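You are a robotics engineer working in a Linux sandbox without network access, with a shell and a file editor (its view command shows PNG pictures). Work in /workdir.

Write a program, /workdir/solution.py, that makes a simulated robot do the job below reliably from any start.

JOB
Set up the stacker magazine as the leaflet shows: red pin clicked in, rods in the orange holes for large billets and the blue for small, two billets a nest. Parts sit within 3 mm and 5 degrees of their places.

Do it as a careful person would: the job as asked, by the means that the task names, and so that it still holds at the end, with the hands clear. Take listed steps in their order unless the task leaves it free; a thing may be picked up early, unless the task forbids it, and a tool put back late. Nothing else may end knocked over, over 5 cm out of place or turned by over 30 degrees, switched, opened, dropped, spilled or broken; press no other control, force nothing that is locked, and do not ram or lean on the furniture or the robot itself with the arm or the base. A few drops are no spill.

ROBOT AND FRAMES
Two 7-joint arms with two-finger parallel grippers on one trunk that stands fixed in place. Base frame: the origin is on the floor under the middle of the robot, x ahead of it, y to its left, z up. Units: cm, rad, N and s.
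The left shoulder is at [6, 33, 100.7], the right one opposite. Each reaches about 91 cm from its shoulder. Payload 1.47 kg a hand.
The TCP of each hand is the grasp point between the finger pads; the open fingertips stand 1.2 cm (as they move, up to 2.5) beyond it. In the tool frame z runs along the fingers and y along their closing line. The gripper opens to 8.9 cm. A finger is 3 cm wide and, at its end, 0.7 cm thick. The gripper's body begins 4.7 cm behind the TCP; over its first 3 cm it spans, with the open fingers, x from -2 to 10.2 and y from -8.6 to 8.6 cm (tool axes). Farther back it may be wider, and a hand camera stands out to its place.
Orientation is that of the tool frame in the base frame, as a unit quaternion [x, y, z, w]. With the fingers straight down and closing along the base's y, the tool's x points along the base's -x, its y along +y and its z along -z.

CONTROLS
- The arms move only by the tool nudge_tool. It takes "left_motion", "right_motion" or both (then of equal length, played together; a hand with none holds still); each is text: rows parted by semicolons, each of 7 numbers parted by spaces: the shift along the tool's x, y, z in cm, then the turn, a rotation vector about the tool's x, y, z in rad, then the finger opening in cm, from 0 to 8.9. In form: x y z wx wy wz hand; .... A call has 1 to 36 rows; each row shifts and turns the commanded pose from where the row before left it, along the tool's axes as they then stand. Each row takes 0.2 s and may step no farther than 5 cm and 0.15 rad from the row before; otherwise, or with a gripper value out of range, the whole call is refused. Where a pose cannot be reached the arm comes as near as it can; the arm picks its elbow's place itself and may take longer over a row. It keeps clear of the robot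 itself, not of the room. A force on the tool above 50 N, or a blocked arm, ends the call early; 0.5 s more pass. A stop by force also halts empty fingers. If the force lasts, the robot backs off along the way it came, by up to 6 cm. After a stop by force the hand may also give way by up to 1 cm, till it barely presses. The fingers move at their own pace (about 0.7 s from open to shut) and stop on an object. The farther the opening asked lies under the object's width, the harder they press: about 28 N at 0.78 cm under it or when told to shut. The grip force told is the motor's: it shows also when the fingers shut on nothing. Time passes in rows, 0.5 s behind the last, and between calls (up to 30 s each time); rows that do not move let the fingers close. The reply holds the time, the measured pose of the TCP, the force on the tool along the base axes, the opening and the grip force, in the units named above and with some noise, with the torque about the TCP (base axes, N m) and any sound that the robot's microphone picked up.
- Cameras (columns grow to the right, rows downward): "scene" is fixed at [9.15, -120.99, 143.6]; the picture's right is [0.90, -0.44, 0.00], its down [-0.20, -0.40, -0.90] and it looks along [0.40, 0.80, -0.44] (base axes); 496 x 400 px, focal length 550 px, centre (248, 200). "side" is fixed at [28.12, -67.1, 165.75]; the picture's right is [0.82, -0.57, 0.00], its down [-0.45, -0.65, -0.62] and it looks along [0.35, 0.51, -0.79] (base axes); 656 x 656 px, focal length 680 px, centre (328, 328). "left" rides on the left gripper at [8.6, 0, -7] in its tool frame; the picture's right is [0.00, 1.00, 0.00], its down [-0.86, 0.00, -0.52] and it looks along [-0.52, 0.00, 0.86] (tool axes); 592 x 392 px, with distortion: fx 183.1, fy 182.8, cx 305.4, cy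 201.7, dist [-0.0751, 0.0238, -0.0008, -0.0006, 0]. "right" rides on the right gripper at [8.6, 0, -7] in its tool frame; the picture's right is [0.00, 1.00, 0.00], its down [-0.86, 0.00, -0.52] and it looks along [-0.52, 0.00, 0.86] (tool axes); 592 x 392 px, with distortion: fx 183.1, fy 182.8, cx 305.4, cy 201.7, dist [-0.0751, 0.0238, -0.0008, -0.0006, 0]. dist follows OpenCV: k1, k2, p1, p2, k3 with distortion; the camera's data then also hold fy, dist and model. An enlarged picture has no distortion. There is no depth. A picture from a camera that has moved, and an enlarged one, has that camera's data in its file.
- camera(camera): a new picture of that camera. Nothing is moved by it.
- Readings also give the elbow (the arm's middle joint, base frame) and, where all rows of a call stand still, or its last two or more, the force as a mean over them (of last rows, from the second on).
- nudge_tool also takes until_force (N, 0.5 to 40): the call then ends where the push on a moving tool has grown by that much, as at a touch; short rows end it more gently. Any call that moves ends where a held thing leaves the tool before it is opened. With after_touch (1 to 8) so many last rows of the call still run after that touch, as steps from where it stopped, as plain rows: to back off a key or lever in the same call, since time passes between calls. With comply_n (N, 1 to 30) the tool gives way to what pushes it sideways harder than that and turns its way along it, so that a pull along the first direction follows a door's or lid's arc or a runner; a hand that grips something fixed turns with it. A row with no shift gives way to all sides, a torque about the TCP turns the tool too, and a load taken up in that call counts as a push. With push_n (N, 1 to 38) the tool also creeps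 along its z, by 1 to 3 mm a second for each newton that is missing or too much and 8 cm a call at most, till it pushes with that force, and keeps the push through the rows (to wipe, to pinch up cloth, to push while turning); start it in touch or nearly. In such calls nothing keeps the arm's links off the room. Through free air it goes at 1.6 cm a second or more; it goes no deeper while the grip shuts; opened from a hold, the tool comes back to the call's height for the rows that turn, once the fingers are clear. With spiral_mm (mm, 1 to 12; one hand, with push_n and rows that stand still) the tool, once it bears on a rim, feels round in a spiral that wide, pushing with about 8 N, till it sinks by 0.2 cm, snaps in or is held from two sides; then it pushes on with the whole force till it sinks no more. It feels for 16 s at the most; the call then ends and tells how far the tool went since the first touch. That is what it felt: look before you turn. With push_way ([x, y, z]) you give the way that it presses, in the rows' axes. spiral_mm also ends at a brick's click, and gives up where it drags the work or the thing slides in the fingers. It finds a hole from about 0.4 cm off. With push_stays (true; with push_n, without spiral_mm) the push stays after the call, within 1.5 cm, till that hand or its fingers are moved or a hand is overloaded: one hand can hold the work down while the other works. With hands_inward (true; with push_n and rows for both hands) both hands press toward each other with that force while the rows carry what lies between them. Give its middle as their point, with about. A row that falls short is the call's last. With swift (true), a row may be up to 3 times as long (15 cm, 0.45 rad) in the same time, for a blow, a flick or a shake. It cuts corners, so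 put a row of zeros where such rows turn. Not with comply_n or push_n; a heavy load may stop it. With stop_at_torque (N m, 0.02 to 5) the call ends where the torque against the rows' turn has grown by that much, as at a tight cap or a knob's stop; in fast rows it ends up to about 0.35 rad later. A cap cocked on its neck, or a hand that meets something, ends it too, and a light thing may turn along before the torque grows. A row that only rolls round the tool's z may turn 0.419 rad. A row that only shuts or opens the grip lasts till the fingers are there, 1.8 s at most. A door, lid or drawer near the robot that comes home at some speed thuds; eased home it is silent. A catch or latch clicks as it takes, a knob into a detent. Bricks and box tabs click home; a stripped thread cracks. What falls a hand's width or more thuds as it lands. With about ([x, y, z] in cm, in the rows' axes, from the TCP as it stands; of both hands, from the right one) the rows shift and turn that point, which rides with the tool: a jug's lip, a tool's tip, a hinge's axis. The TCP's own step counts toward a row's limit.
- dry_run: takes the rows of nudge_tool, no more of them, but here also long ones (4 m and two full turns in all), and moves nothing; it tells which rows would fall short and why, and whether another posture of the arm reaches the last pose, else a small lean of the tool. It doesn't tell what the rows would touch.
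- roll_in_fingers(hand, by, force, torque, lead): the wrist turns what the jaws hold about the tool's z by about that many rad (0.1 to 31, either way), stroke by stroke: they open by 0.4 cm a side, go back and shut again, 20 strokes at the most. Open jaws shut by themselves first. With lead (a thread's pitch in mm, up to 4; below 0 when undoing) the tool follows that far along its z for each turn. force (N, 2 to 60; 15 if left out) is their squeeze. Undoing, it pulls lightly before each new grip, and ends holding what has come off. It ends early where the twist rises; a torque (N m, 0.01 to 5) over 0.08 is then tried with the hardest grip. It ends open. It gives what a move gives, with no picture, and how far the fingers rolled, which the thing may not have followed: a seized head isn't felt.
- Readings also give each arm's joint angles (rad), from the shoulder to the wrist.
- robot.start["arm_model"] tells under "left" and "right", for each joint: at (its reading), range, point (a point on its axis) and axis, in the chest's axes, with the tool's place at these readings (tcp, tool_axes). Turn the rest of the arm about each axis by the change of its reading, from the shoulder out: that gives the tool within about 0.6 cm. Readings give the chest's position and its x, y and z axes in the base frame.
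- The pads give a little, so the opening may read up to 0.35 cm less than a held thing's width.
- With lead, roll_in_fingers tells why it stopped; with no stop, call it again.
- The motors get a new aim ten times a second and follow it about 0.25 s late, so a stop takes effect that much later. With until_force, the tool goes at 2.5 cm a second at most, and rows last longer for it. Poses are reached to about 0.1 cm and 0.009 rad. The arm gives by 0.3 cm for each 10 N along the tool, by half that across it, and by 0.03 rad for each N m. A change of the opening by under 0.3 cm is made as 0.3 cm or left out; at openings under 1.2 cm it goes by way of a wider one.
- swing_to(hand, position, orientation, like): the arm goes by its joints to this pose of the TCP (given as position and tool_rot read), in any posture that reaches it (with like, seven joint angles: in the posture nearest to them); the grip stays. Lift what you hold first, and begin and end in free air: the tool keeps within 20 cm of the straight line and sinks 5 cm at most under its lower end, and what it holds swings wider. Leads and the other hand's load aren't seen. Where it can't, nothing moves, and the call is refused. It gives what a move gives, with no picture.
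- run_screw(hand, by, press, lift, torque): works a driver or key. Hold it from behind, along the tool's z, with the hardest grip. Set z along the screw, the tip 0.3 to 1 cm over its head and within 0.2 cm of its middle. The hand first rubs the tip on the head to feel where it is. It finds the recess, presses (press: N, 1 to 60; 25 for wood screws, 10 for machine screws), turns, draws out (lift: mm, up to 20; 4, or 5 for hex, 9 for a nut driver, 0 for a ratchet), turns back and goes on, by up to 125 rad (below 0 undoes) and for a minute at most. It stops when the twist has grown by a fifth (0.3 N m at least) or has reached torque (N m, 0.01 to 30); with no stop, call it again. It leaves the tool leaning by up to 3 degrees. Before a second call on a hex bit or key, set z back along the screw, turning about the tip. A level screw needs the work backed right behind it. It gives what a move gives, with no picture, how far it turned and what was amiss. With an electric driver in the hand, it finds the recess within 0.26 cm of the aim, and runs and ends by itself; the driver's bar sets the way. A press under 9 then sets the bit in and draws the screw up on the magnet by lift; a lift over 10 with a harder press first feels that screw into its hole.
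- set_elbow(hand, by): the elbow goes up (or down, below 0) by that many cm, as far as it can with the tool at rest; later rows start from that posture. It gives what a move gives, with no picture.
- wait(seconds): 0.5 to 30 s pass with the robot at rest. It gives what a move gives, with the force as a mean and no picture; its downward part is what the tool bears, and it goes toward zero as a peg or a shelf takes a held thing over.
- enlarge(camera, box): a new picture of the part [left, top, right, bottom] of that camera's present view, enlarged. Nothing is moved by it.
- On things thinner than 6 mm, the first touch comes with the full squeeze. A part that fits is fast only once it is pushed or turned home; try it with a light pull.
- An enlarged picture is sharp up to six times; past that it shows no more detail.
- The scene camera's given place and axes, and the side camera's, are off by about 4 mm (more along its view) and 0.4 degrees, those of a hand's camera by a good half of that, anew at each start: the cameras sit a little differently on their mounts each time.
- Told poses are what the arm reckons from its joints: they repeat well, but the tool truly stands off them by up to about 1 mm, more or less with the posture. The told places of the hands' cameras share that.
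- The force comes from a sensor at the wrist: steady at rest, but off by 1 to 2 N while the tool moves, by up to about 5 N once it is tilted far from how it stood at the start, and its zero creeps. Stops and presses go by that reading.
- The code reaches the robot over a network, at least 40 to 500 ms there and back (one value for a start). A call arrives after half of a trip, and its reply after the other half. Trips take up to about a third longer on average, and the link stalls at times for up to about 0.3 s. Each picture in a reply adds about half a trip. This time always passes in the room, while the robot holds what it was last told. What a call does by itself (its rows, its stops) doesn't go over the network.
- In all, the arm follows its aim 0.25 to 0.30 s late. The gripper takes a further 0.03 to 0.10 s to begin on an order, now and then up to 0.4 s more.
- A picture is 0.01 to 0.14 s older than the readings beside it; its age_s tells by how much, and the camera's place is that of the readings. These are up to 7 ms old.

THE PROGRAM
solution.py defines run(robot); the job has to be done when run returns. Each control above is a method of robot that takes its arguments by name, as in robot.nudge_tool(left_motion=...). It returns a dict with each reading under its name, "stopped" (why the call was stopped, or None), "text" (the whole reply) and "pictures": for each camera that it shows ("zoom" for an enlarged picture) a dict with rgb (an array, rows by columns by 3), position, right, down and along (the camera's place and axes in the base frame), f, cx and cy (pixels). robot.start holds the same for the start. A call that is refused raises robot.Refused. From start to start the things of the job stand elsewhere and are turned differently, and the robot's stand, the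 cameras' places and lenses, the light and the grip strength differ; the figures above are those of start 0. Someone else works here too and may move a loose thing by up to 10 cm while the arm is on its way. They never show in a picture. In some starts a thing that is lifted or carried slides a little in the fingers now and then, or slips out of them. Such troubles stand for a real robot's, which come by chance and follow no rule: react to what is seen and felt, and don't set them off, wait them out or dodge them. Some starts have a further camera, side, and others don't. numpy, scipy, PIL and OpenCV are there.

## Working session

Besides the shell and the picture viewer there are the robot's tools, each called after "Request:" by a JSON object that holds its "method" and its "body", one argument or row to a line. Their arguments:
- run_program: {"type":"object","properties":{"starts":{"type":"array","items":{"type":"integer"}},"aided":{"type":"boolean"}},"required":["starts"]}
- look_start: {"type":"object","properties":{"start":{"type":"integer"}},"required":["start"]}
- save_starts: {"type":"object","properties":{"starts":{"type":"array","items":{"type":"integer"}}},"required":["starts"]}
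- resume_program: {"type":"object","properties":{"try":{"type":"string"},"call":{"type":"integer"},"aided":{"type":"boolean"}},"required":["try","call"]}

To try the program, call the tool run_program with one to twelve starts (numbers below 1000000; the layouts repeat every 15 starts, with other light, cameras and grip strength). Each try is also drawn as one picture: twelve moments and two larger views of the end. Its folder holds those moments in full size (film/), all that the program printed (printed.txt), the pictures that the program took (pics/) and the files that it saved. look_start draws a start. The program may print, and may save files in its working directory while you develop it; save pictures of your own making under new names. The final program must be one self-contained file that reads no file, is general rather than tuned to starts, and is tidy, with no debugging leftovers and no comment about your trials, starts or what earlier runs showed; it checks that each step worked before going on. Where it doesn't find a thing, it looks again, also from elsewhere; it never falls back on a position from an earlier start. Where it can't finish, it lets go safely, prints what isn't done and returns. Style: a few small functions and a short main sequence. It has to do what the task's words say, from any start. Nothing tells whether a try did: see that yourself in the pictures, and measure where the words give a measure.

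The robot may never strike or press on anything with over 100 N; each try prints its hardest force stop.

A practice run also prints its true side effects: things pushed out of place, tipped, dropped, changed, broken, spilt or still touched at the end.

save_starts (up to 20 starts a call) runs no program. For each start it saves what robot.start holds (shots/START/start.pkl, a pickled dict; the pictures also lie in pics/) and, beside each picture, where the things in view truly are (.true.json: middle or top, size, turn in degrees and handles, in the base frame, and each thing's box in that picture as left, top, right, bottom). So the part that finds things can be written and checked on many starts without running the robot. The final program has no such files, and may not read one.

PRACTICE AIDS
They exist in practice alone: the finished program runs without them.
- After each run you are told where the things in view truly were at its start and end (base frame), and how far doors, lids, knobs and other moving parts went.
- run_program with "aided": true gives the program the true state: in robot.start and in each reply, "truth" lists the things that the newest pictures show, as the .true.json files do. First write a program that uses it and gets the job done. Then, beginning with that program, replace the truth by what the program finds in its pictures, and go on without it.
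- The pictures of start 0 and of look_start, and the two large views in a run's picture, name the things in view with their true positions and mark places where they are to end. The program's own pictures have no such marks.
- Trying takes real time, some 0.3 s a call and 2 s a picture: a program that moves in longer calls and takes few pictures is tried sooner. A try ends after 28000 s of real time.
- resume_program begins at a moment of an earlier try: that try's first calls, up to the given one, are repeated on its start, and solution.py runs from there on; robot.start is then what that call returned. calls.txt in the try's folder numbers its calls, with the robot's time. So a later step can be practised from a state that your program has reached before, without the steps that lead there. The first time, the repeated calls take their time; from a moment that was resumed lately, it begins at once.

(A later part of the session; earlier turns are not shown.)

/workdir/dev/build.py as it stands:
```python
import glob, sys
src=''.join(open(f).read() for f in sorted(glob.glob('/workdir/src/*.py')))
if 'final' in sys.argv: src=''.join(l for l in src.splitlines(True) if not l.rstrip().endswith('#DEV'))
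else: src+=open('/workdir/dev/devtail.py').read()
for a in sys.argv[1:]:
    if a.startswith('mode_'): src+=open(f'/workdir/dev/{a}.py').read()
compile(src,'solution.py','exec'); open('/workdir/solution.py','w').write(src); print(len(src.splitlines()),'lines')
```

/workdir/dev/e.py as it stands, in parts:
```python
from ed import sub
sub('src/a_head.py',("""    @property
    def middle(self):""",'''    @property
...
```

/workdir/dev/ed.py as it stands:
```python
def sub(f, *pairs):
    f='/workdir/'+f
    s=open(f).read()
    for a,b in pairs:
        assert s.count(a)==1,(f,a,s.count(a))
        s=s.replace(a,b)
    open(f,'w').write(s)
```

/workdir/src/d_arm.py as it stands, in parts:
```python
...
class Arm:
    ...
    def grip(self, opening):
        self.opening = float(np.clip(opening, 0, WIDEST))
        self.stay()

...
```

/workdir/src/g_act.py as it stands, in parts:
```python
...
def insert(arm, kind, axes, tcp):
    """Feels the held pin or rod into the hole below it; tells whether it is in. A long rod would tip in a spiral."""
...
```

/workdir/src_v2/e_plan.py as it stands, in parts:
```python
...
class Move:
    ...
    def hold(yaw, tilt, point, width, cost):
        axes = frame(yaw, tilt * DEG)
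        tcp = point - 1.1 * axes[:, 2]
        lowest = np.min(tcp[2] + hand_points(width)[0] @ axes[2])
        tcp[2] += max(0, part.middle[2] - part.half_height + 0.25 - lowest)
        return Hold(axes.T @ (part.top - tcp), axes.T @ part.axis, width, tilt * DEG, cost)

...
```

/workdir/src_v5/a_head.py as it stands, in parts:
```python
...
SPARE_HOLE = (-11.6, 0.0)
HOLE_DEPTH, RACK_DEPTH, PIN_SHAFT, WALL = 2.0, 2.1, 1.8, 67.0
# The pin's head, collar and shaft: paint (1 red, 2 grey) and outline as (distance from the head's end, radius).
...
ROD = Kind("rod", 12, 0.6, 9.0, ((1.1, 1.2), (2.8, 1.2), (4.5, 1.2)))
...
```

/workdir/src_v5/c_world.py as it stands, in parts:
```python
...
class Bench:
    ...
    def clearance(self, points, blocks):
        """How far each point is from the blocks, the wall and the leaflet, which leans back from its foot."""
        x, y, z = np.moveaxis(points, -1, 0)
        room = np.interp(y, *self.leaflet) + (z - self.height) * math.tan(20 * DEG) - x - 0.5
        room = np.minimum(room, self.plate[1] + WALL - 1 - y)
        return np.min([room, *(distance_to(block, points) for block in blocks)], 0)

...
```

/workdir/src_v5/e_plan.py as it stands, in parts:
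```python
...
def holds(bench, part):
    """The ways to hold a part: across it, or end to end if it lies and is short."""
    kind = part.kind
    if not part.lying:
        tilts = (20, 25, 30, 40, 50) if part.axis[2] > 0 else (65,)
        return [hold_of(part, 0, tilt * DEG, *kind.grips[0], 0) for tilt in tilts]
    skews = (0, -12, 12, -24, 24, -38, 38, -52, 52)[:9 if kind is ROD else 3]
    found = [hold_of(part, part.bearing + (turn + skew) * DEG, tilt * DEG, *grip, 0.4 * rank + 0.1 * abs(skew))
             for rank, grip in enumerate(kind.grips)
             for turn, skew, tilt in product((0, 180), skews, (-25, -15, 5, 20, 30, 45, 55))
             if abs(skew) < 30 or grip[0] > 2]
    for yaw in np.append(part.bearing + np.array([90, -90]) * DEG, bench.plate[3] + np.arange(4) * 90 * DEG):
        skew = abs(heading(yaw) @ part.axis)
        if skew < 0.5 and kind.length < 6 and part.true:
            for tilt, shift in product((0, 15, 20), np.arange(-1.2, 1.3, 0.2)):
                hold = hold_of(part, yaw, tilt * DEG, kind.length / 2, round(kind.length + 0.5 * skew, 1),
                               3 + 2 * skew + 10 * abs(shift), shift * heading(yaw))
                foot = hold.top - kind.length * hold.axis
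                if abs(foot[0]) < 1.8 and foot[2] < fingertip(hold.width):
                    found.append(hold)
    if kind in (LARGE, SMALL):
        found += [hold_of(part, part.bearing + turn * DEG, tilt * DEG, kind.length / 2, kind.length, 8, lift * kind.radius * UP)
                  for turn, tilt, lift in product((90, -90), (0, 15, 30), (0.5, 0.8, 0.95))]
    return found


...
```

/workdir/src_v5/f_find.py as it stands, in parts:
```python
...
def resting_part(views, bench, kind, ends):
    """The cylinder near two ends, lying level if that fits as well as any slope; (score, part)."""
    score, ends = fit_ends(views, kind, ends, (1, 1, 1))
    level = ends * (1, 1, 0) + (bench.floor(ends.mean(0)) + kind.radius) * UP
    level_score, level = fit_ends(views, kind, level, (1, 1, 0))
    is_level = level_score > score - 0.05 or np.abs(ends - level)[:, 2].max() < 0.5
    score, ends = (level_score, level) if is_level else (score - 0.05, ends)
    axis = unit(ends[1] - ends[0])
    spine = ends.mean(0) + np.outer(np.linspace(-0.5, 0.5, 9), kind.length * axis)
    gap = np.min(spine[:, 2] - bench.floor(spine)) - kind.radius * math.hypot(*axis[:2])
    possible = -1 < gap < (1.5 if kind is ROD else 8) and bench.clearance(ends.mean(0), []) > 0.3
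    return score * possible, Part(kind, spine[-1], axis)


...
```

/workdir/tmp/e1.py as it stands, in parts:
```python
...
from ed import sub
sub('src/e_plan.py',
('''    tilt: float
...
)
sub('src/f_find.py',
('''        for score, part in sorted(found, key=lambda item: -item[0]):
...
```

```bash
cd /workdir && python - <<'E'
import sys; sys.path.insert(0,'dev')
from ed import sub
sub('src/e_plan.py',('''             if abs(skew) < 30 or grip[0] > 2]
''','''             if abs(skew) < 30 or grip[0] > 2]
    if kind is ROD:
        found += [replace(hold, opening=hold.width + 0.8, cost=hold.cost + 2) for hold in found
                  if abs(math.sin(hold.yaw - part.bearing)) < 0.01]
'''))
sub('src/f_find.py',('''    possible = -1 < gap < (1.5 if kind is ROD else 8) and bench.clearance(ends.mean(0), []) > 0.3
    return score * possible,''','''    on_bench = bench.clearance(spine[4], []) > 0.3 and abs(spine[4, 1] - bench.plate[1]) < BENCH_END - 1.5
    return score * (on_bench and -1 < gap < (1.5 if kind is ROD else 8)),'''))
sub('src/a_head.py',('''HOLE_DEPTH, RACK_DEPTH, PIN_SHAFT, WALL = 2.0, 2.1, 1.8, 67.0''','''HOLE_DEPTH, RACK_DEPTH, PIN_SHAFT = 2.0, 2.1, 1.8
BENCH_END, WALL = 59.5, 67.0'''))
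E
sed -i "s/^RUNS=.*/RUNS=['024_start6%d'%i for i in (0,1,2,3,4,6)]+['025_start%d'%i for i in range(67,73)]/" dev/cases.py; timeout 570 python dev/cases.py 2>&1 | cut -c1-230
```

```text
60b174 rod (2.5,20.8,77.1) b80 e-29 n0 OK 5s r(3,21)>l t30 y56 d4.5 o3.2 c3.1>t61 c2.9 S(-14,0) | r(-14,0)>r t-25 y135 d1.1 o2.7 c4.1>t65 c2.3(3,11)
60b322 rod (1.6,1.0,77.8) b-134 e0 n4 OK 1s r(2,1)>r t-25 y-134 d1.1 o2.7 c8.8>t65 c2.2(2,2)
60b420 rod (-5.6,11.1,77.8) b-131 e0 n5 OK 1s r(-6,11)>l t-15 y-119 d2.8 o2.7 c7.2>t75 c2.8(2,-2)
60b595 rod (-21.8,8.9,74.6) b170 e0 n8 OK 1s r(-22,9)>r t-15 y-10 d2.8 o2.7 c3.0>t75 c2.9(3,-12)
60b792 small (-2.9,-4.7,79.0) b135 e0 n13 OK 5s r(-2,2)>l t30 y-38 d1.1 o2.7 c5.2>t30 c1.3(5,37) | r(-2,-2)>l t25 y-30 d1.1 o2.7 c3.5>t25 c1.5(0,37) | s(-3,-5)>r t-25 y135 d0.3 o5.8 c7.6>t65 c2.2(-15,-4)
60b851 large (-13.8,-23.9,76.6) b-122 e0 n14 OK 6s l(-14,-24)>r t15 y-32 d2.0 o6.2 c2.1>t15 c1.8 S(-14,0) | l(-14,0)>r t-25 y135 d0.5 o7.4 c4.2>t65 c18.0(-0,-11)
61b148 rod (7.1,42.6,76.4) b109 e-25 n1 OK 6s r(7,43)>l t20 y-59 d2.8 o2.7 c3.0>t-6 c4.6 S(-14,-0) | r(-14,-0)>r t-15 y90 d1.1 o2.7 c3.3>t75 c2.5(-0,15)
61b204 rod (-0.1,21.4,74.7) b-138 e0 n2 OK 6s r(-0,21)>l t5 y54 d4.5 o2.7 c5.7>t5 c2.3 S(-14,-0) | r(-14,-0)>r t-15 y90 d1.1 o2.7 c3.3>t75 c2.5(-0,8)
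61b309 rod (-14.5,7.9,74.7) b135 e0 n2 OK 1s r(-15,8)>r t-25 y135 d1.1 o2.7 c4.0>t65 c2.3(-0,8)
61b309 rod (-21.1,2.2,74.7) b90 e0 n2 OK 1s r(-21,2)>r t-25 y90 d1.1 o2.7 c3.1>t65 c2.3(-0,8)
61b390 rod (-17.0,7.4,74.7) b-97 e0 n3 OK 1s r(-17,7)>r t-15 y83 d1.1 o2.7 c3.0>t75 c2.5(-3,11)
61b454 rod (0.8,13.6,77.9) b-146 e0 n3 OK 1s r(1,14)>l t-25 y-158 d1.1 o2.7 c8.1>t65 c2.3(-3,11)
61b580 rod (-0.2,0.8,77.9) b-104 e0 n5 OK 1s r(-0,1)>r t-25 y-104 d1.1 o2.7 c7.8>t65 c2.3(2,-2)
61b657 rod (-1.0,10.3,79.1) b90 e2 n7 OK 12s r(-0,8)>l t30 y-37 d1.1 o2.7 c1.3>t30 c1.3(-9,37) | r(-1,10)>r t30 y90 d2.8 o2.7 c4.2>t28 c2.0 S(-14,-0) | r(-14,-0)>r t-15 y90 d1.1 o2.7 c3.3>t75 c2.9(-0,8)
61b698 rod (-3.3,15.5,77.9) b101 e0 n7 OK 1s r(-3,15)>l t-25 y77 d2.8 o3.4 c7.4>t65 c2.5(-2,-2)
61b698 rod (-0.9,10.2,77.9) b91 e0 n7 OK 6s r(-0,15)>l t30 y-52 d1.1 o2.7 c1.4>t30 c1.3(-9,37) | r(-3,11)>l t30 y-22 d1.1 o2.7 c1.3>t30 c1.3(5,37) | r(-1,10)>l t-25 y91 d1.1 o2.7 c7.8>t65 c5.5(5,32)
61b746 rod (5.5,-6.2,77.9) b134 e0 n7 OK 6s r(6,-6)>r t30 y-46 d2.8 o2.7 c5.8>t30 c1.8 S(-14,-0) | r(-14,-0)>r t-15 y90 d1.1 o2.7 c3.3>t75 c2.5(-2,-2)
61b782 rod (15.3,-9.6,74.7) b112 e0 n7 OK 6s r(15,-10)>r t45 y-16 d2.8 o6.6 c2.8>t45 c2.3 S(-14,-0) | r(-14,-0)>r t-15 y-45 d2.8 o2.7 c3.0>t75 c2.6(-2,-2)
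61b822 rod (14.6,-10.5,74.7) b150 e0 n7 OK 6s r(15,-10)>r t30 y-18 d1.1 o2.7 c3.1>t30 c1.9 S(-14,-0) | r(-14,-0)>r t-15 y90 d1.1 o2.7 c3.3>t75 c2.5(-2,-2)
61b917 rod (-18.5,19.9,74.7) b-101 e0 n9 OK 1s r(-18,20)>l t-25 y-101 d1.1 o2.7 c3.4>t65 c2.4(0,-8)
61b1433 large (0.4,12.4,82.4) b100 e47 n11 FAIL a fallen large billet is out of reach 1s 
61b1523 large (6.1,-14.9,79.9) b95 e0 n13 OK 5s l(6,-15)>r t45 y83 d0.5 o7.4 c4.5>t45 c2.4 S(-14,-0) | l(-14,-0)>r t-25 y135 d0.5 o7.4 c4.2>t65 c17.9(-0,11)
61b1892 large (0.2,11.3,81.3) b-111 e-66 n13 FAIL a fallen large billet is out of reach 1s 
61b1941 large (-13.9,-0.6,76.7) b138 e0 n13 OK 1s l(-14,-1)>r t-25 y138 d0.5 o7.4 c4.3>t65 c17.9(-0,11)
62b246 rod (-3.9,21.1,76.6) b100 e-29 n3 OK 7s r(-4,21)>l t5 y100 d1.1 o2.7 c4.9>t34 c3.5 S(-14,0) | r(-14,0)>r t-15 y90 d1.1 o2.7 c3.3>t75 c2.5(-3,12)
62b358 rod (-7.1,27.9,77.1) b94 e0 n5 OK 1s r(-7,28)>l t-15 y-98 d1.1 o2.7 c4.1>t75 c2.7(2,-2)
62b859 rod (2.0,-6.7,77.8) b106 e0 n7 OK 1s r(2,-7)>r t-25 y-98 d1.1 o3.4 c8.0>t65 c6.3(2,-2)
62b895 rod (2.6,-6.2,77.8) b96 e0 n7 OK 0s r(3,-6)>r t-25 y-96 d1.1 o2.7 c8.2>t65 c6.3(2,-2)
62b1169 rod (2.6,5.4,77.8) b153 e0 n8 OK 3s r(0,8)>l t30 y-38 d1.1 o2.7 c1.4>t30 c1.3(-9,37) | r(-3,12)>l t30 y-38 d1.1 o2.7 c1.4>t30 c1.3(5,37) | r(3,5)>r t-25 y165 d1.1 o2.7 c8.9>t65 c2.5(-4,32)
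63b219 rod (2.0,7.8,77.9) b92 e0 n3 OK 0s r(2,8)>r t-25 y-100 d1.1 o2.7 c8.6>t65 c2.2(2,2)
63b269 rod (7.0,1.2,77.9) b-164 e0 n3 OK 0s r(7,1)>r t-25 y172 d1.1 o3.4 c8.8>t65 c2.2(2,2)
63b375 rod (-1.0,9.6,77.9) b-113 e0 n4 OK 6s r(-1,10)>r t30 y43 d1.1 o3.4 c4.5>t30 c2.1 S(-15,4) | r(-15,4)>r t-25 y135 d1.1 o2.7 c4.0>t65 c2.3(2,-2)
63b423 rod (-3.9,5.5,77.9) b-132 e0 n4 OK 1s r(-4,6)>r t-25 y-132 d1.1 o2.7 c9.0>t65 c2.3(2,-2)
63b520 rod (-2.1,27.3,77.2) b125 e0 n5 OK 6s r(-2,27)>l t5 y101 d1.1 o3.4 c8.5>t5 c2.0 S(-15,4) | r(-15,4)>r t-25 y135 d1.1 o2.7 c4.0>t65 c2.2(-2,2)
63b604 rod (-1.3,17.4,77.9) b-95 e0 n6 OK 1s r(-1,17)>l t-25 y85 d1.1 o2.7 c4.4>t65 c2.5(-2,-2)
63b666 rod (-1.3,-8.7,77.9) b-134 e0 n6 OK 1s r(-1,-9)>r t-25 y-134 d1.1 o2.7 c8.6>t65 c2.3(-2,-2)
63b703 rod (4.1,-9.5,77.9) b-149 e0 n6 OK 0s r(4,-10)>r t-25 y-149 d1.1 o2.7 c9.1>t65 c2.3(-2,-2)
63b759 rod (-2.0,-2.3,77.9) b-156 e0 n6 OK 1s r(-2,-2)>l t-25 y-168 d1.1 o2.7 c9.2>t65 c2.5(-2,-2)
63b980 rod (-1.9,22.0,76.1) b-114 e-23 n9 OK 7s r(-2,22)>l t30 y-102 d4.5 o2.7 c2.4>t54 c3.5 S(-15,4) | r(-15,4)>r t-25 y135 d1.1 o2.7 c4.0>t65 c2.2(0,-15)
63b1149 small (2.9,-9.1,79.1) b170 e0 n11 OK 4s r(2,-2)>r t40 y0 d1.1 o2.7 c6.1>t40 c2.1(-9,37) | r(0,-8)>l t40 y-30 d1.1 o2.7 c2.3>t40 c2.2(-4,37) | s(3,-9)>r t-15 y158 d0.3 o5.8 c8.2>t75 c2.5(-15,4)
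63b1216 large (-4.1,-12.5,79.9) b-156 e0 n12 OK 1s l(-4,-13)>r t-25 y-144 d0.5 o7.4 c5.9>t65 c17.6(0,-11)
64b152 rod (4.8,11.8,77.8) b101 e0 n0 OK 0s r(5,12)>l t-25 y125 d2.8 o3.4 c8.7>t65 c2.2(3,12)
64b346 rod (5.5,12.5,77.8) b167 e0 n1 OK 9s r(3,12)>l t30 y-22 d1.1 o2.7 c1.3>t30 c1.3(5,37) | r(6,12)>l t45 y-1 d1.1 o2.7 c2.2>t45 c2.8 S(-14,-8) | r(-14,-8)>r t-15 y-45 d1.1 o2.7 c3.8>t75 c2.6(3,12)
64b346 rod (-1.8,21.9,77.6) b-102 e3 n1 OK 5s r(-2,22)>r t30 y78 d2.8 o2.7 c2.8>t30 c2.8 S(-14,-8) | r(-14,-8)>r t-15 y45 d2.8 o2.7 c2.7>t75 c2.6(-0,15)
64b424 rod (-5.6,12.2,77.8) b-151 e0 n2 OK 1s r(-6,12)>l t-15 y-151 d1.1 o2.7 c5.7>t75 c2.5(-0,8)
64b482 rod (-2.0,12.3,77.8) b-105 e0 n3 OK 10s r(-0,8)>l t30 y-37 d1.1 o2.7 c1.3>t30 c1.3(5,37) | r(-2,12)>r t30 y75 d4.5 o2.7 c4.8>t30 c1.4 S(-14,-8) | r(-14,-8)>r t-15 y45 d2.8 o2.7 c2.7>t75 c3.2(-0,8)
64b538 rod (-8.6,22.2,74.6) b-145 e0 n4 OK 1s r(-9,22)>l t-25 y-145 d1.1 o2.7 c4.7>t65 c2.3(2,2)
64b679 rod (-1.5,22.2,76.1) b-113 e-22 n5 OK 6s r(-1,22)>l t20 y43 d4.5 o3.3 c4.9>t-4 c3.8 S(-15,8) | r(-15,8)>r t-25 y135 d1.1 o2.7 c4.0>t65 c2.3(2,-2)
64b739 rod (-8.4,24.0,74.6) b176 e0 n6 FAIL no rod is in reach 3s r(-4,28)>l t30 y-7 d1.1 o2.7 c1.3>t30 c1.5(-2,2) | r(-9,28)>l t30 y-15 d1.1 o2.7 c1.3>t30 c2.9(-2,-2)
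66b170 rod (4.6,21.7,74.6) b-136 e0 n0 OK 9s r(5,32)>l t30 y0 d1.1 o2.7 c1.3>t30 c1.3(3,12) | r(0,37)>l t30 y-7 d1.1 o2.7 c1.3>t30 c1.3(-0,15) | r(5,27)>l t30 y-7 d1.1 o2.7 c1.3>t30 c1.3(-0,8) | r(5,22)>l t-25 y96 d4.5 o6.6 c9.5>t
66b249 rod (0.1,9.9,77.8) b-120 e0 n2 OK 1s r(0,10)>r t-25 y-120 d1.1 o2.7 c8.7>t65 c2.2(-0,8)
66b399 rod (6.7,2.3,77.8) b125 e0 n4 OK 6s r(7,2)>l t45 y-31 d1.1 o3.4 c5.0>t45 c2.1 S(-14,-0) | r(-14,-0)>r t-15 y90 d1.1 o2.7 c3.3>t75 c2.5(2,2)
66b454 rod (-14.8,-0.1,74.6) b91 e0 n4 OK 1s r(-15,-0)>r t-15 y91 d1.1 o2.7 c3.0>t75 c2.5(2,2)
66b993 rod (-12.8,15.2,74.6) b100 e0 n5 OK 1s r(-13,15)>l t-15 y-80 d1.1 o2.7 c3.2>t75 c2.7(2,-2)
66b1127 rod (4.1,-8.9,77.8) b119 e0 n9 OK 4s r(-2,-2)>l t25 y-75 d1.1 o2.7 c2.5>t25 c1.5(-9,37) | r(0,-8)>l t30 y-37 d1.1 o2.7 c1.6>t30 c1.3(-4,37) | r(4,-9)>r t-25 y143 d2.8 o3.4 c8.0>t65 c2.4(-4,28)
66b1324 large (-0.1,12.3,83.8) b95 e0 n13 OK 5s l(-0,12)>l t15 y5 d2.0 o6.2 c2.8>t15 c1.7 S(-14,-0) | l(-14,-0)>l t-25 y-135 d0.5 o7.4 c3.9>t65 c5.9(-0,11)
66b1352 large (-1.9,6.3,81.9) b81 e71 n13 OK 2s l(-2,6)>r t30 y81 d0.5 o7.4 c3.1>t49 c1.8(-14,-0)
67b155 rod (3.5,29.4,77.2) b98 e0 n1 OK 8s r(5,32)>l t30 y-7 d1.1 o2.7 c1.4>t30 c1.3(-0,15) | r(-4,37)>l t30 y-7 d1.1 o2.7 c1.4>t30 c1.3(-0,8) | r(5,28)>l t30 y0 d1.1 o2.7 c1.3>t30 c1.3(-3,11) | r(3,29)>l t20 y86 d1.1 o2.7 c7.8>t2
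67b304 rod (1.2,36.2,77.2) b-102 e0 n5 OK 1s r(1,36)>l t-15 y102 d4.5 o3.4 c8.5>t75 c3.2(2,-2)
67b462 rod (0.8,-9.1,77.9) b-124 e0 n10 OK 1s r(1,-9)>r t-25 y-124 d1.1 o2.7 c8.7>t65 c2.2(0,-15)
68b127 rod (3.6,15.7,77.8) b-97 e0 n0 OK 0s r(4,16)>r t-25 y-97 d1.1 o2.7 c9.4>t65 c2.2(3,11)
68b187 rod (-0.3,22.2,74.6) b-149 e0 n1 OK 1s r(-0,22)>l t-15 y-149 d2.8 o2.0 c8.4>t75 c2.5(0,15)
68b319 rod (-2.0,10.8,77.8) b151 e0 n3 OK 1s r(-2,11)>r t-25 y151 d1.1 o2.7 c7.9>t65 c2.2(-3,12)
68b444 rod (1.6,0.9,77.8) b138 e0 n7 OK 3s r(0,8)>l t30 y-38 d1.1 o2.7 c1.5>t30 c1.3(5,37) | r(-2,2)>r t40 y-0 d1.1 o2.7 c1.7>t40 c2.9(0,37) | r(2,1)>r t-25 y138 d1.1 o2.7 c7.8>t65 c2.3(5,28)
68b598 rod (-0.8,6.9,77.8) b114 e0 n9 OK 3s r(0,8)>l t30 y-38 d1.1 o2.7 c1.5>t30 c1.3(5,37) | r(-3,12)>r t30 y22 d1.1 o2.7 c1.3>t30 c1.3(-9,37) | r(-1,7)>r t-25 y138 d4.5 o3.4 c7.6>t65 c3.7(-4,28)
69b131 rod (5.3,23.0,74.6) b174 e0 n0 FAIL no rod is in reach 12s r(5,33)>l t30 y-8 d1.1 o2.7 c1.4>t30 c1.3(3,11) | r(0,37)>l t30 y-8 d1.1 o2.7 c1.4>t30 c1.3(0,15) | r(5,28)>l t30 y-8 d1.1 o2.7 c1.3>t30 c1.3(0,8) | r(-4,37)>l t30 
69b188 rod (1.3,16.4,77.8) b99 e0 n1 OK 6s r(1,16)>l t30 y-81 d1.1 o2.7 c2.5>t30 c1.8 S(-14,0) | r(-14,0)>r t-15 y90 d1.1 o2.7 c3.3>t75 c2.5(0,15)
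69b547 rod (-0.4,2.8,77.8) b120 e0 n7 OK 7s r(0,8)>l t30 y-38 d1.1 o2.7 c1.3>t30 c1.3(5,37) | r(-2,2)>l t30 y-0 d1.1 o2.7 c1.5>t30 c1.3(-9,37) | r(-0,3)>r t-25 y132 d2.8 o2.7 c8.0>t65 c5.2(0,28)
69b832 rod (-14.4,0.2,74.6) b-90 e0 n6 OK 1s r(-14,0)>r t-15 y90 d1.1 o2.7 c3.5>t75 c2.9(0,8)
69b916 rod (-5.5,9.9,77.8) b114 e0 n8 OK 1s r(-6,10)>l t-15 y114 d1.1 o2.7 c8.1>t75 c2.8(3,-12)
70b173 rod (6.8,35.0,77.2) b158 e0 n2 OK 0s r(7,35)>l t-25 y134 d1.1 o3.4 c8.3>t65 c2.3(0,8)
70b212 rod (4.6,35.2,77.2) b132 e0 n2 OK 0s r(5,35)>l t-15 y132 d2.8 o2.7 c8.0>t75 c2.7(0,8)
70b271 rod (-10.2,22.5,74.7) b-149 e0 n3 OK 1s r(-10,23)>l t-25 y-149 d1.1 o2.7 c4.7>t65 c2.3(-3,12)
70b349 rod (1.1,23.1,74.7) b-166 e0 n5 OK 7s r(1,23)>l t45 y14 d1.1 o2.7 c5.1>t45 c2.2 S(-14,4) | r(-14,4)>r t-15 y90 d1.1 o2.7 c3.0>t75 c2.5(2,-2)
70b496 rod (-1.3,7.2,77.9) b138 e0 n9 OK 3s r(-3,12)>l t30 y-38 d1.1 o2.7 c1.4>t30 c1.3(5,37) | r(-1,7)>r t-25 y150 d1.1 o2.7 c8.2>t65 c2.3(-9,37)
70b633 rod (-7.0,-2.1,77.9) b-104 e0 n11 OK 1s r(-7,-2)>r t-25 y-104 d1.1 o2.7 c7.8>t65 c2.3(-3,-11)
71b136 rod (7.5,35.2,77.0) b-138 e0 n1 OK 5s r(7,35)>l t30 y42 d1.1 o2.7 c5.1>t30 c1.4 S(-15,-8) | r(-15,-8)>r t-15 y-45 d2.8 o2.7 c2.9>t75 c2.6(0,15)
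71b255 rod (-0.9,20.7,74.5) b149 e0 n4 OK 12s r(-4,37)>l t30 y-8 d1.1 o2.7 c1.4>t30 c1.4(2,2) | r(-9,37)>l t40 y-8 d1.1 o2.7 c1.6>t40 c3.1(2,-2) | r(0,28)>l t30 y-8 d1.1 o2.7 c1.3>t30 c1.5(-2,2) | r(-4,32)>l t30 y-8 d1.1 o2.7 c1.4
71b331 rod (-4.8,2.4,77.7) b-140 e0 n6 OK 1s r(-5,2)>l t-25 y-152 d1.1 o2.7 c8.0>t65 c2.3(-2,2)
71b418 rod (2.7,-10.9,77.7) b-81 e0 n8 OK 1s r(3,-11)>r t-25 y-93 d1.1 o2.7 c8.0>t65 c2.3(3,-12)
72b119 rod (1.8,24.5,74.8) b-180 e0 n0 FAIL no rod is in reach 10s r(0,37)>l t30 y-0 d1.1 o2.7 c1.4>t30 c1.3(3,11) | r(5,32)>l t30 y-8 d1.1 o2.7 c1.4>t30 c1.3(0,15) | r(5,28)>l t30 y-0 d1.1 o2.7 c1.3>t30 c1.3(0,8) | r(-4,37)>l t30
72b193 rod (-0.8,22.5,74.8) b-170 e0 n2 OK 6s r(-1,23)>l t45 y10 d2.8 o2.0 c3.0>t45 c2.3 S(-14,0) | r(-14,0)>l t-15 y-90 d1.1 o2.7 c3.2>t75 c2.5(0,8)
72b307 rod (4.6,20.2,77.1) b89 e-34 n4 OK 6s r(5,20)>l t55 y-79 d1.1 o2.7 c4.0>t21 c3.4 S(-14,0) | r(-14,0)>l t-15 y-90 d1.1 o2.7 c3.2>t75 c2.5(2,2)
72b358 rod (-0.2,18.7,75.7) b-178 e-3 n4 FAIL no rod is in reach 4s r(-4,32)>l t30 y-8 d1.1 o2.7 c1.3>t30 c1.3(2,2) | r(-9,32)>l t30 y-8 d1.1 o2.7 c1.4>t30 c2.6(2,-2) | r(-4,28)>l t30 y-0 d1.1 o2.7 c1.3>t30 c1.5(-2,2) | r(-9,28)>l
72b358 rod (-14.5,0.0,74.8) b136 e0 n4 OK 1s r(-14,0)>r t-25 y136 d1.1 o2.7 c3.9>t65 c2.2(2,2)
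72b460 rod (-0.3,18.7,74.8) b180 e0 n6 FAIL no rod is in reach 3s r(-4,28)>l t30 y-0 d1.1 o2.7 c1.3>t30 c1.5(-2,2) | r(-9,32)>l t30 y-8 d1.1 o2.7 c1.4>t30 c2.6(-2,-2) | r(-9,28)>l t40 y-0 d1.1 o2.7 c1.6>t40 c1.6(3,-12)
72b460 rod (-18.2,22.8,74.8) b-159 e0 n6 OK 1s r(-18,23)>l t-25 y-159 d1.1 o2.7 c5.3>t65 c2.3(-2,2)
```

```bash
cd /workdir && cat dev/devtail.py; cat dev/dr.sh; cat dev/lg.sh; ls runs | tail -20; du -sh runs; df -h . | tail -1; nproc; free -g
```

```text
import pickle as _pickle, time as _time, json as _json
np.set_printoptions(precision=2, suppress=True, linewidth=200)
_S = dict(n=0, calls=0, t0=_time.time(), truth={})
def note(*a): print(*[round(float(x), 2) if isinstance(x, (float, np.floating)) else x for x in a], file=open('log.txt', 'a'))
def note_move(arm, options):
    r = arm.reply
    extra = [l.replace('; the commanded pose', '|').split('|')[0] for l in r['text'].split('\n') if not l.startswith(('left_', 'right_', 'chest', 't:', 'stops so far'))]
    import re
    extra = [e for e in (re.sub(r'(left|right) joints allow a turn.*?\]', '', l) for l in extra) if e.strip()]
    held = []
    for t in r.get('truth') or []:
        c = np.array(t['centre'])
        if np.linalg.norm(c - arm.tcp) < 7 and arm.width > arm.opening + 0.3 and abs((arm.axes.T @ (c - arm.tcp))[1]) < 0.8 and apart(c, arm.tcp) < 2.5 + 3 * (t.get('tilt', 0) > 45):
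            held += ['HELD', arm.axes.T @ (c - arm.tcp), 'tilt', t.get('tilt')]
    note('      #%d t%.0f %s' % (_S['calls'], r['t'], arm.side[0]), arm.tcp, 'y%.0f t%.0f w%.2f/%.1f' % (math.atan2(arm.axes[0, 1], -arm.axes[1, 1]) / DEG, math.atan2(arm.axes[2, 0], -arm.axes[2, 2]) / DEG, arm.width, arm.opening), 'F', np.array(r[arm.side + '_contact_force']).round(0), {k: v for k, v in options.items() if k != 'push_way'} or '', 'E%.0f' % r[arm.side + '_elbow'][1], *held, *extra)
def note_shot(arm, shot):
    _pickle.dump(dict(shot, t=arm.reply['t'], mount=arm.mount, tcp=arm.tcp, tool=arm.axes, side=arm.side, width=arm.width, truth=_S.get('last')), open('s%03d.pkl' % _S['calls'], 'wb'))
    note('      #%d shot' % _S['calls'], arm.side)
def note_plan(m, goal):
    note('MOVE', m.arm.side, m.part.kind.name, m.part.top, 'y%.0f t%.0f' % (m.taking.yaw / DEG, m.taking.tilt / DEG), 'w', m.hold.width, '->', m.place.top, 'y%.0f t%.0f rise %.1f' % (m.putting.yaw / DEG, m.putting.tilt / DEG, m.putting.rise), 'cost', m.cost, '' if m.place is goal else 'STAGE', 'real %.0f' % (_time.time() - _S['t0']))
class Recorder:
    def __init__(self, robot):
        self._r = robot; self.start = dict(robot.start); self.Refused = robot.Refused
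        if 'arm_model' not in self.start: self.start['arm_model'] = _MODEL
    def __getattr__(self, name):
        def call(**kw):
            _S['calls'] += 1
            r = getattr(self._r, name)(**kw)
            if r.get('truth'): _S['last'] = r['truth']
            return r
        return call
_MODEL = {'left': {'at': [0.64315, -0.40841, -0.27053, 2.12319, -0.10559, 1.4118, -2.73144], 'range': [[-3.05433, 3.05433], [-2.02458, 2.05949], [-3.05433, 3.05433], [-0.05236, 3.15905], [-3.05433, 3.05433], [-1.65806, 3.10669], [-3.05433, 3.05433]], 'point': [[6.0, 33.0, 0.0], [6.0, 33.0, 0.0], [-3.31, 39.98, 26.89], [1.24, 38.32, 28.9], [33.69, 25.09, 31.18], [33.69, 25.09, 31.18], [40.68, 22.03, 21.5]], 'axis': [[0.0, 0.0, -1.0], [0.5997, 0.8002, 0.0], [0.3178, -0.2382, -0.9177], [0.3816, 0.9182, -0.1062], [-0.9056, 0.3944, 0.1557], [0.399, 0.9169, -0.002], [-0.0017, 0.0029, 1.0]], 'slides': [False, False, False, False, False, False, False], 'tcp': [40.7, 21.99, 6.52], 'tool_axes': [[-1.0, 0.0003, -0.0017], [0.0003, 1.0, -0.0029], [0.0017, -0.0029, -1.0]]}, 'right': {'at': [1.0177, -0.48956, -0.37123, 2.12599, -0.17261, 1.47829, -2.4398], 'range': [[-3.05433, 3.05433], [-2.02458, 2.05949], [-3.05433, 3.05433], [-0.05236, 3.15905], [-3.05433, 3.05433], [-1.65806, 3.10669], [-3.05433, 3.05433]], 'point': [[6.0, -33.0, 0.0], [6.0, -33.0, 0.0], [-1.24, -44.73, 25.86], [2.65, -42.05, 28.16], [30.07, -20.56, 32.59], [30.07, -20.56, 32.59], [35.87, -15.65, 22.88]], 'axis': [[0.0, 0.0, 1.0], [-0.8509, 0.5253, 0.0], [-0.2471, -0.4002, 0.8825], [-0.6247, 0.762, 0.1706], [0.7597, 0.6436, -0.0927], [-0.6465, 0.763, -0.0004], [0.0, -0.0005, -1.0]], 'slides': [False, False, False, False, False, False, False], 'tcp': [35.87, -15.66, 7.9], 'tool_axes': [[-1.0, -0.0011, 0.0], [-0.0011, 1.0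, -0.0005], [0.0, -0.0005, -1.0]]}}

def truth_off(part):
    for t in _S.get('last') or []:
        if math.dist(t['centre'], part.middle) < 1.5: return 'truth', t['centre']
    return ''
_survey = survey
def survey(arms, bench):
    views = _survey(arms, bench)
    T = {tuple(np.round(t['centre'])): t for v in views for t in _TR.get(id(v.shot), [])}
    odd = [(t['name'][:5], t['centre'], 'b%.0f' % (t['yaw'] + 90), t['tilt']) for t in T.values() if 3 < t.get('tilt', 0) < 177]
    note('SURVEYED', len(views), 'missing', [bench.missing(k) for k in KINDS], 'odd', odd)
    _pickle.dump(dict(plate=bench.plate, rack=bench.rack, leaflet=bench.leaflet, loose=[(p.kind.name, p.top, p.axis) for p in bench.loose], placed=[(p.kind.name, p.top, p.axis) for p in bench.placed], truth=list(T.values())), open('b%03d.pkl' % _S['calls'], 'wb'))
    return views
_TR = {}
_note_shot = note_shot
def note_shot(arm, shot):
    _TR[id(shot)] = _S.get('last') or []; _note_shot(arm, shot)
#!/bin/bash
# dr.sh run : drop-experiment digest
grep -n 'DROP\|SURVEYED\|TROUBLE\|FOUND\|GAVE UP\|DIG\|REFUSED\|STRAIGHTEN\|NOT DONE\|MOVE' runs/$1/log.txt | python3 -c "
import sys,re
show=False; last=''
for l in sys.stdin:
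    n,l=l.rstrip().split(':',1); l=re.sub(r' +',' ',l).replace('[ ','[').replace(' ]',']').replace(\"'\",'')
    l=re.sub(r'(\d\.\d)\d+',r'\1',l); l=re.sub(r' real \d+| rise 0.0| billet|TROUBLE |guide, ','',l)
    if 'on purpose' in l: continue
    if l.startswith('SURVEYED'):
        l=l.replace('SURVEYED','S').replace('missing ','')
        if l.endswith('[0, 0, 0, 0] odd []') or l==last: print(n,l[:4]); continue
        last=l
    if l.startswith('MOVE'):
        m=re.match(r'MOVE \w+ (\w+) \[(\S+) (\S+) (\S+)\]',l); z=float(m[4])
        if not 'STAGE' in l and (m[1]=='rod' and 83.1<z<83.8 or m[1] in('large','small') and 77.8<z<78.3): continue
        l=l.replace('MOVE ','M ')
    print(n,l[:${2:-170}])
" | head -${3:-70}
#!/bin/bash
# lg.sh run from to [width]
sed -n "$2,$3p" runs/$1/log.txt | sed -E 's/ (left|right) joints allow a turn about the tool.s z of: \[[^]]*\]//; s/^ +#/#/; s/  +/ /g; s/\[ /[/g; s/(left|right) hand out of reach, approached as far as the arm can/OOR/' | cut -c1-${4:-200}
022_start57
023_start52
023_start53
023_start55
023_start56
023_start57
023_start58
024_start60
024_start61
024_start62
024_start63
024_start64
024_start66
025_start67
025_start68
025_start69
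025_start70
025_start71
025_start72
026_start69
6.8G	runs
/dev/vda        252G  8.3G   73G  11% /
2
               total        used        free      shared  buff/cache   available
Mem:               3           0           3           0           0           3
Swap:              0           0           0
```

```bash
cd /workdir && python dev/build.py && rm -rf runs/0{0,1}[0-46-9]_*/s[0-9]*.pkl
```

```text
1414 lines
```

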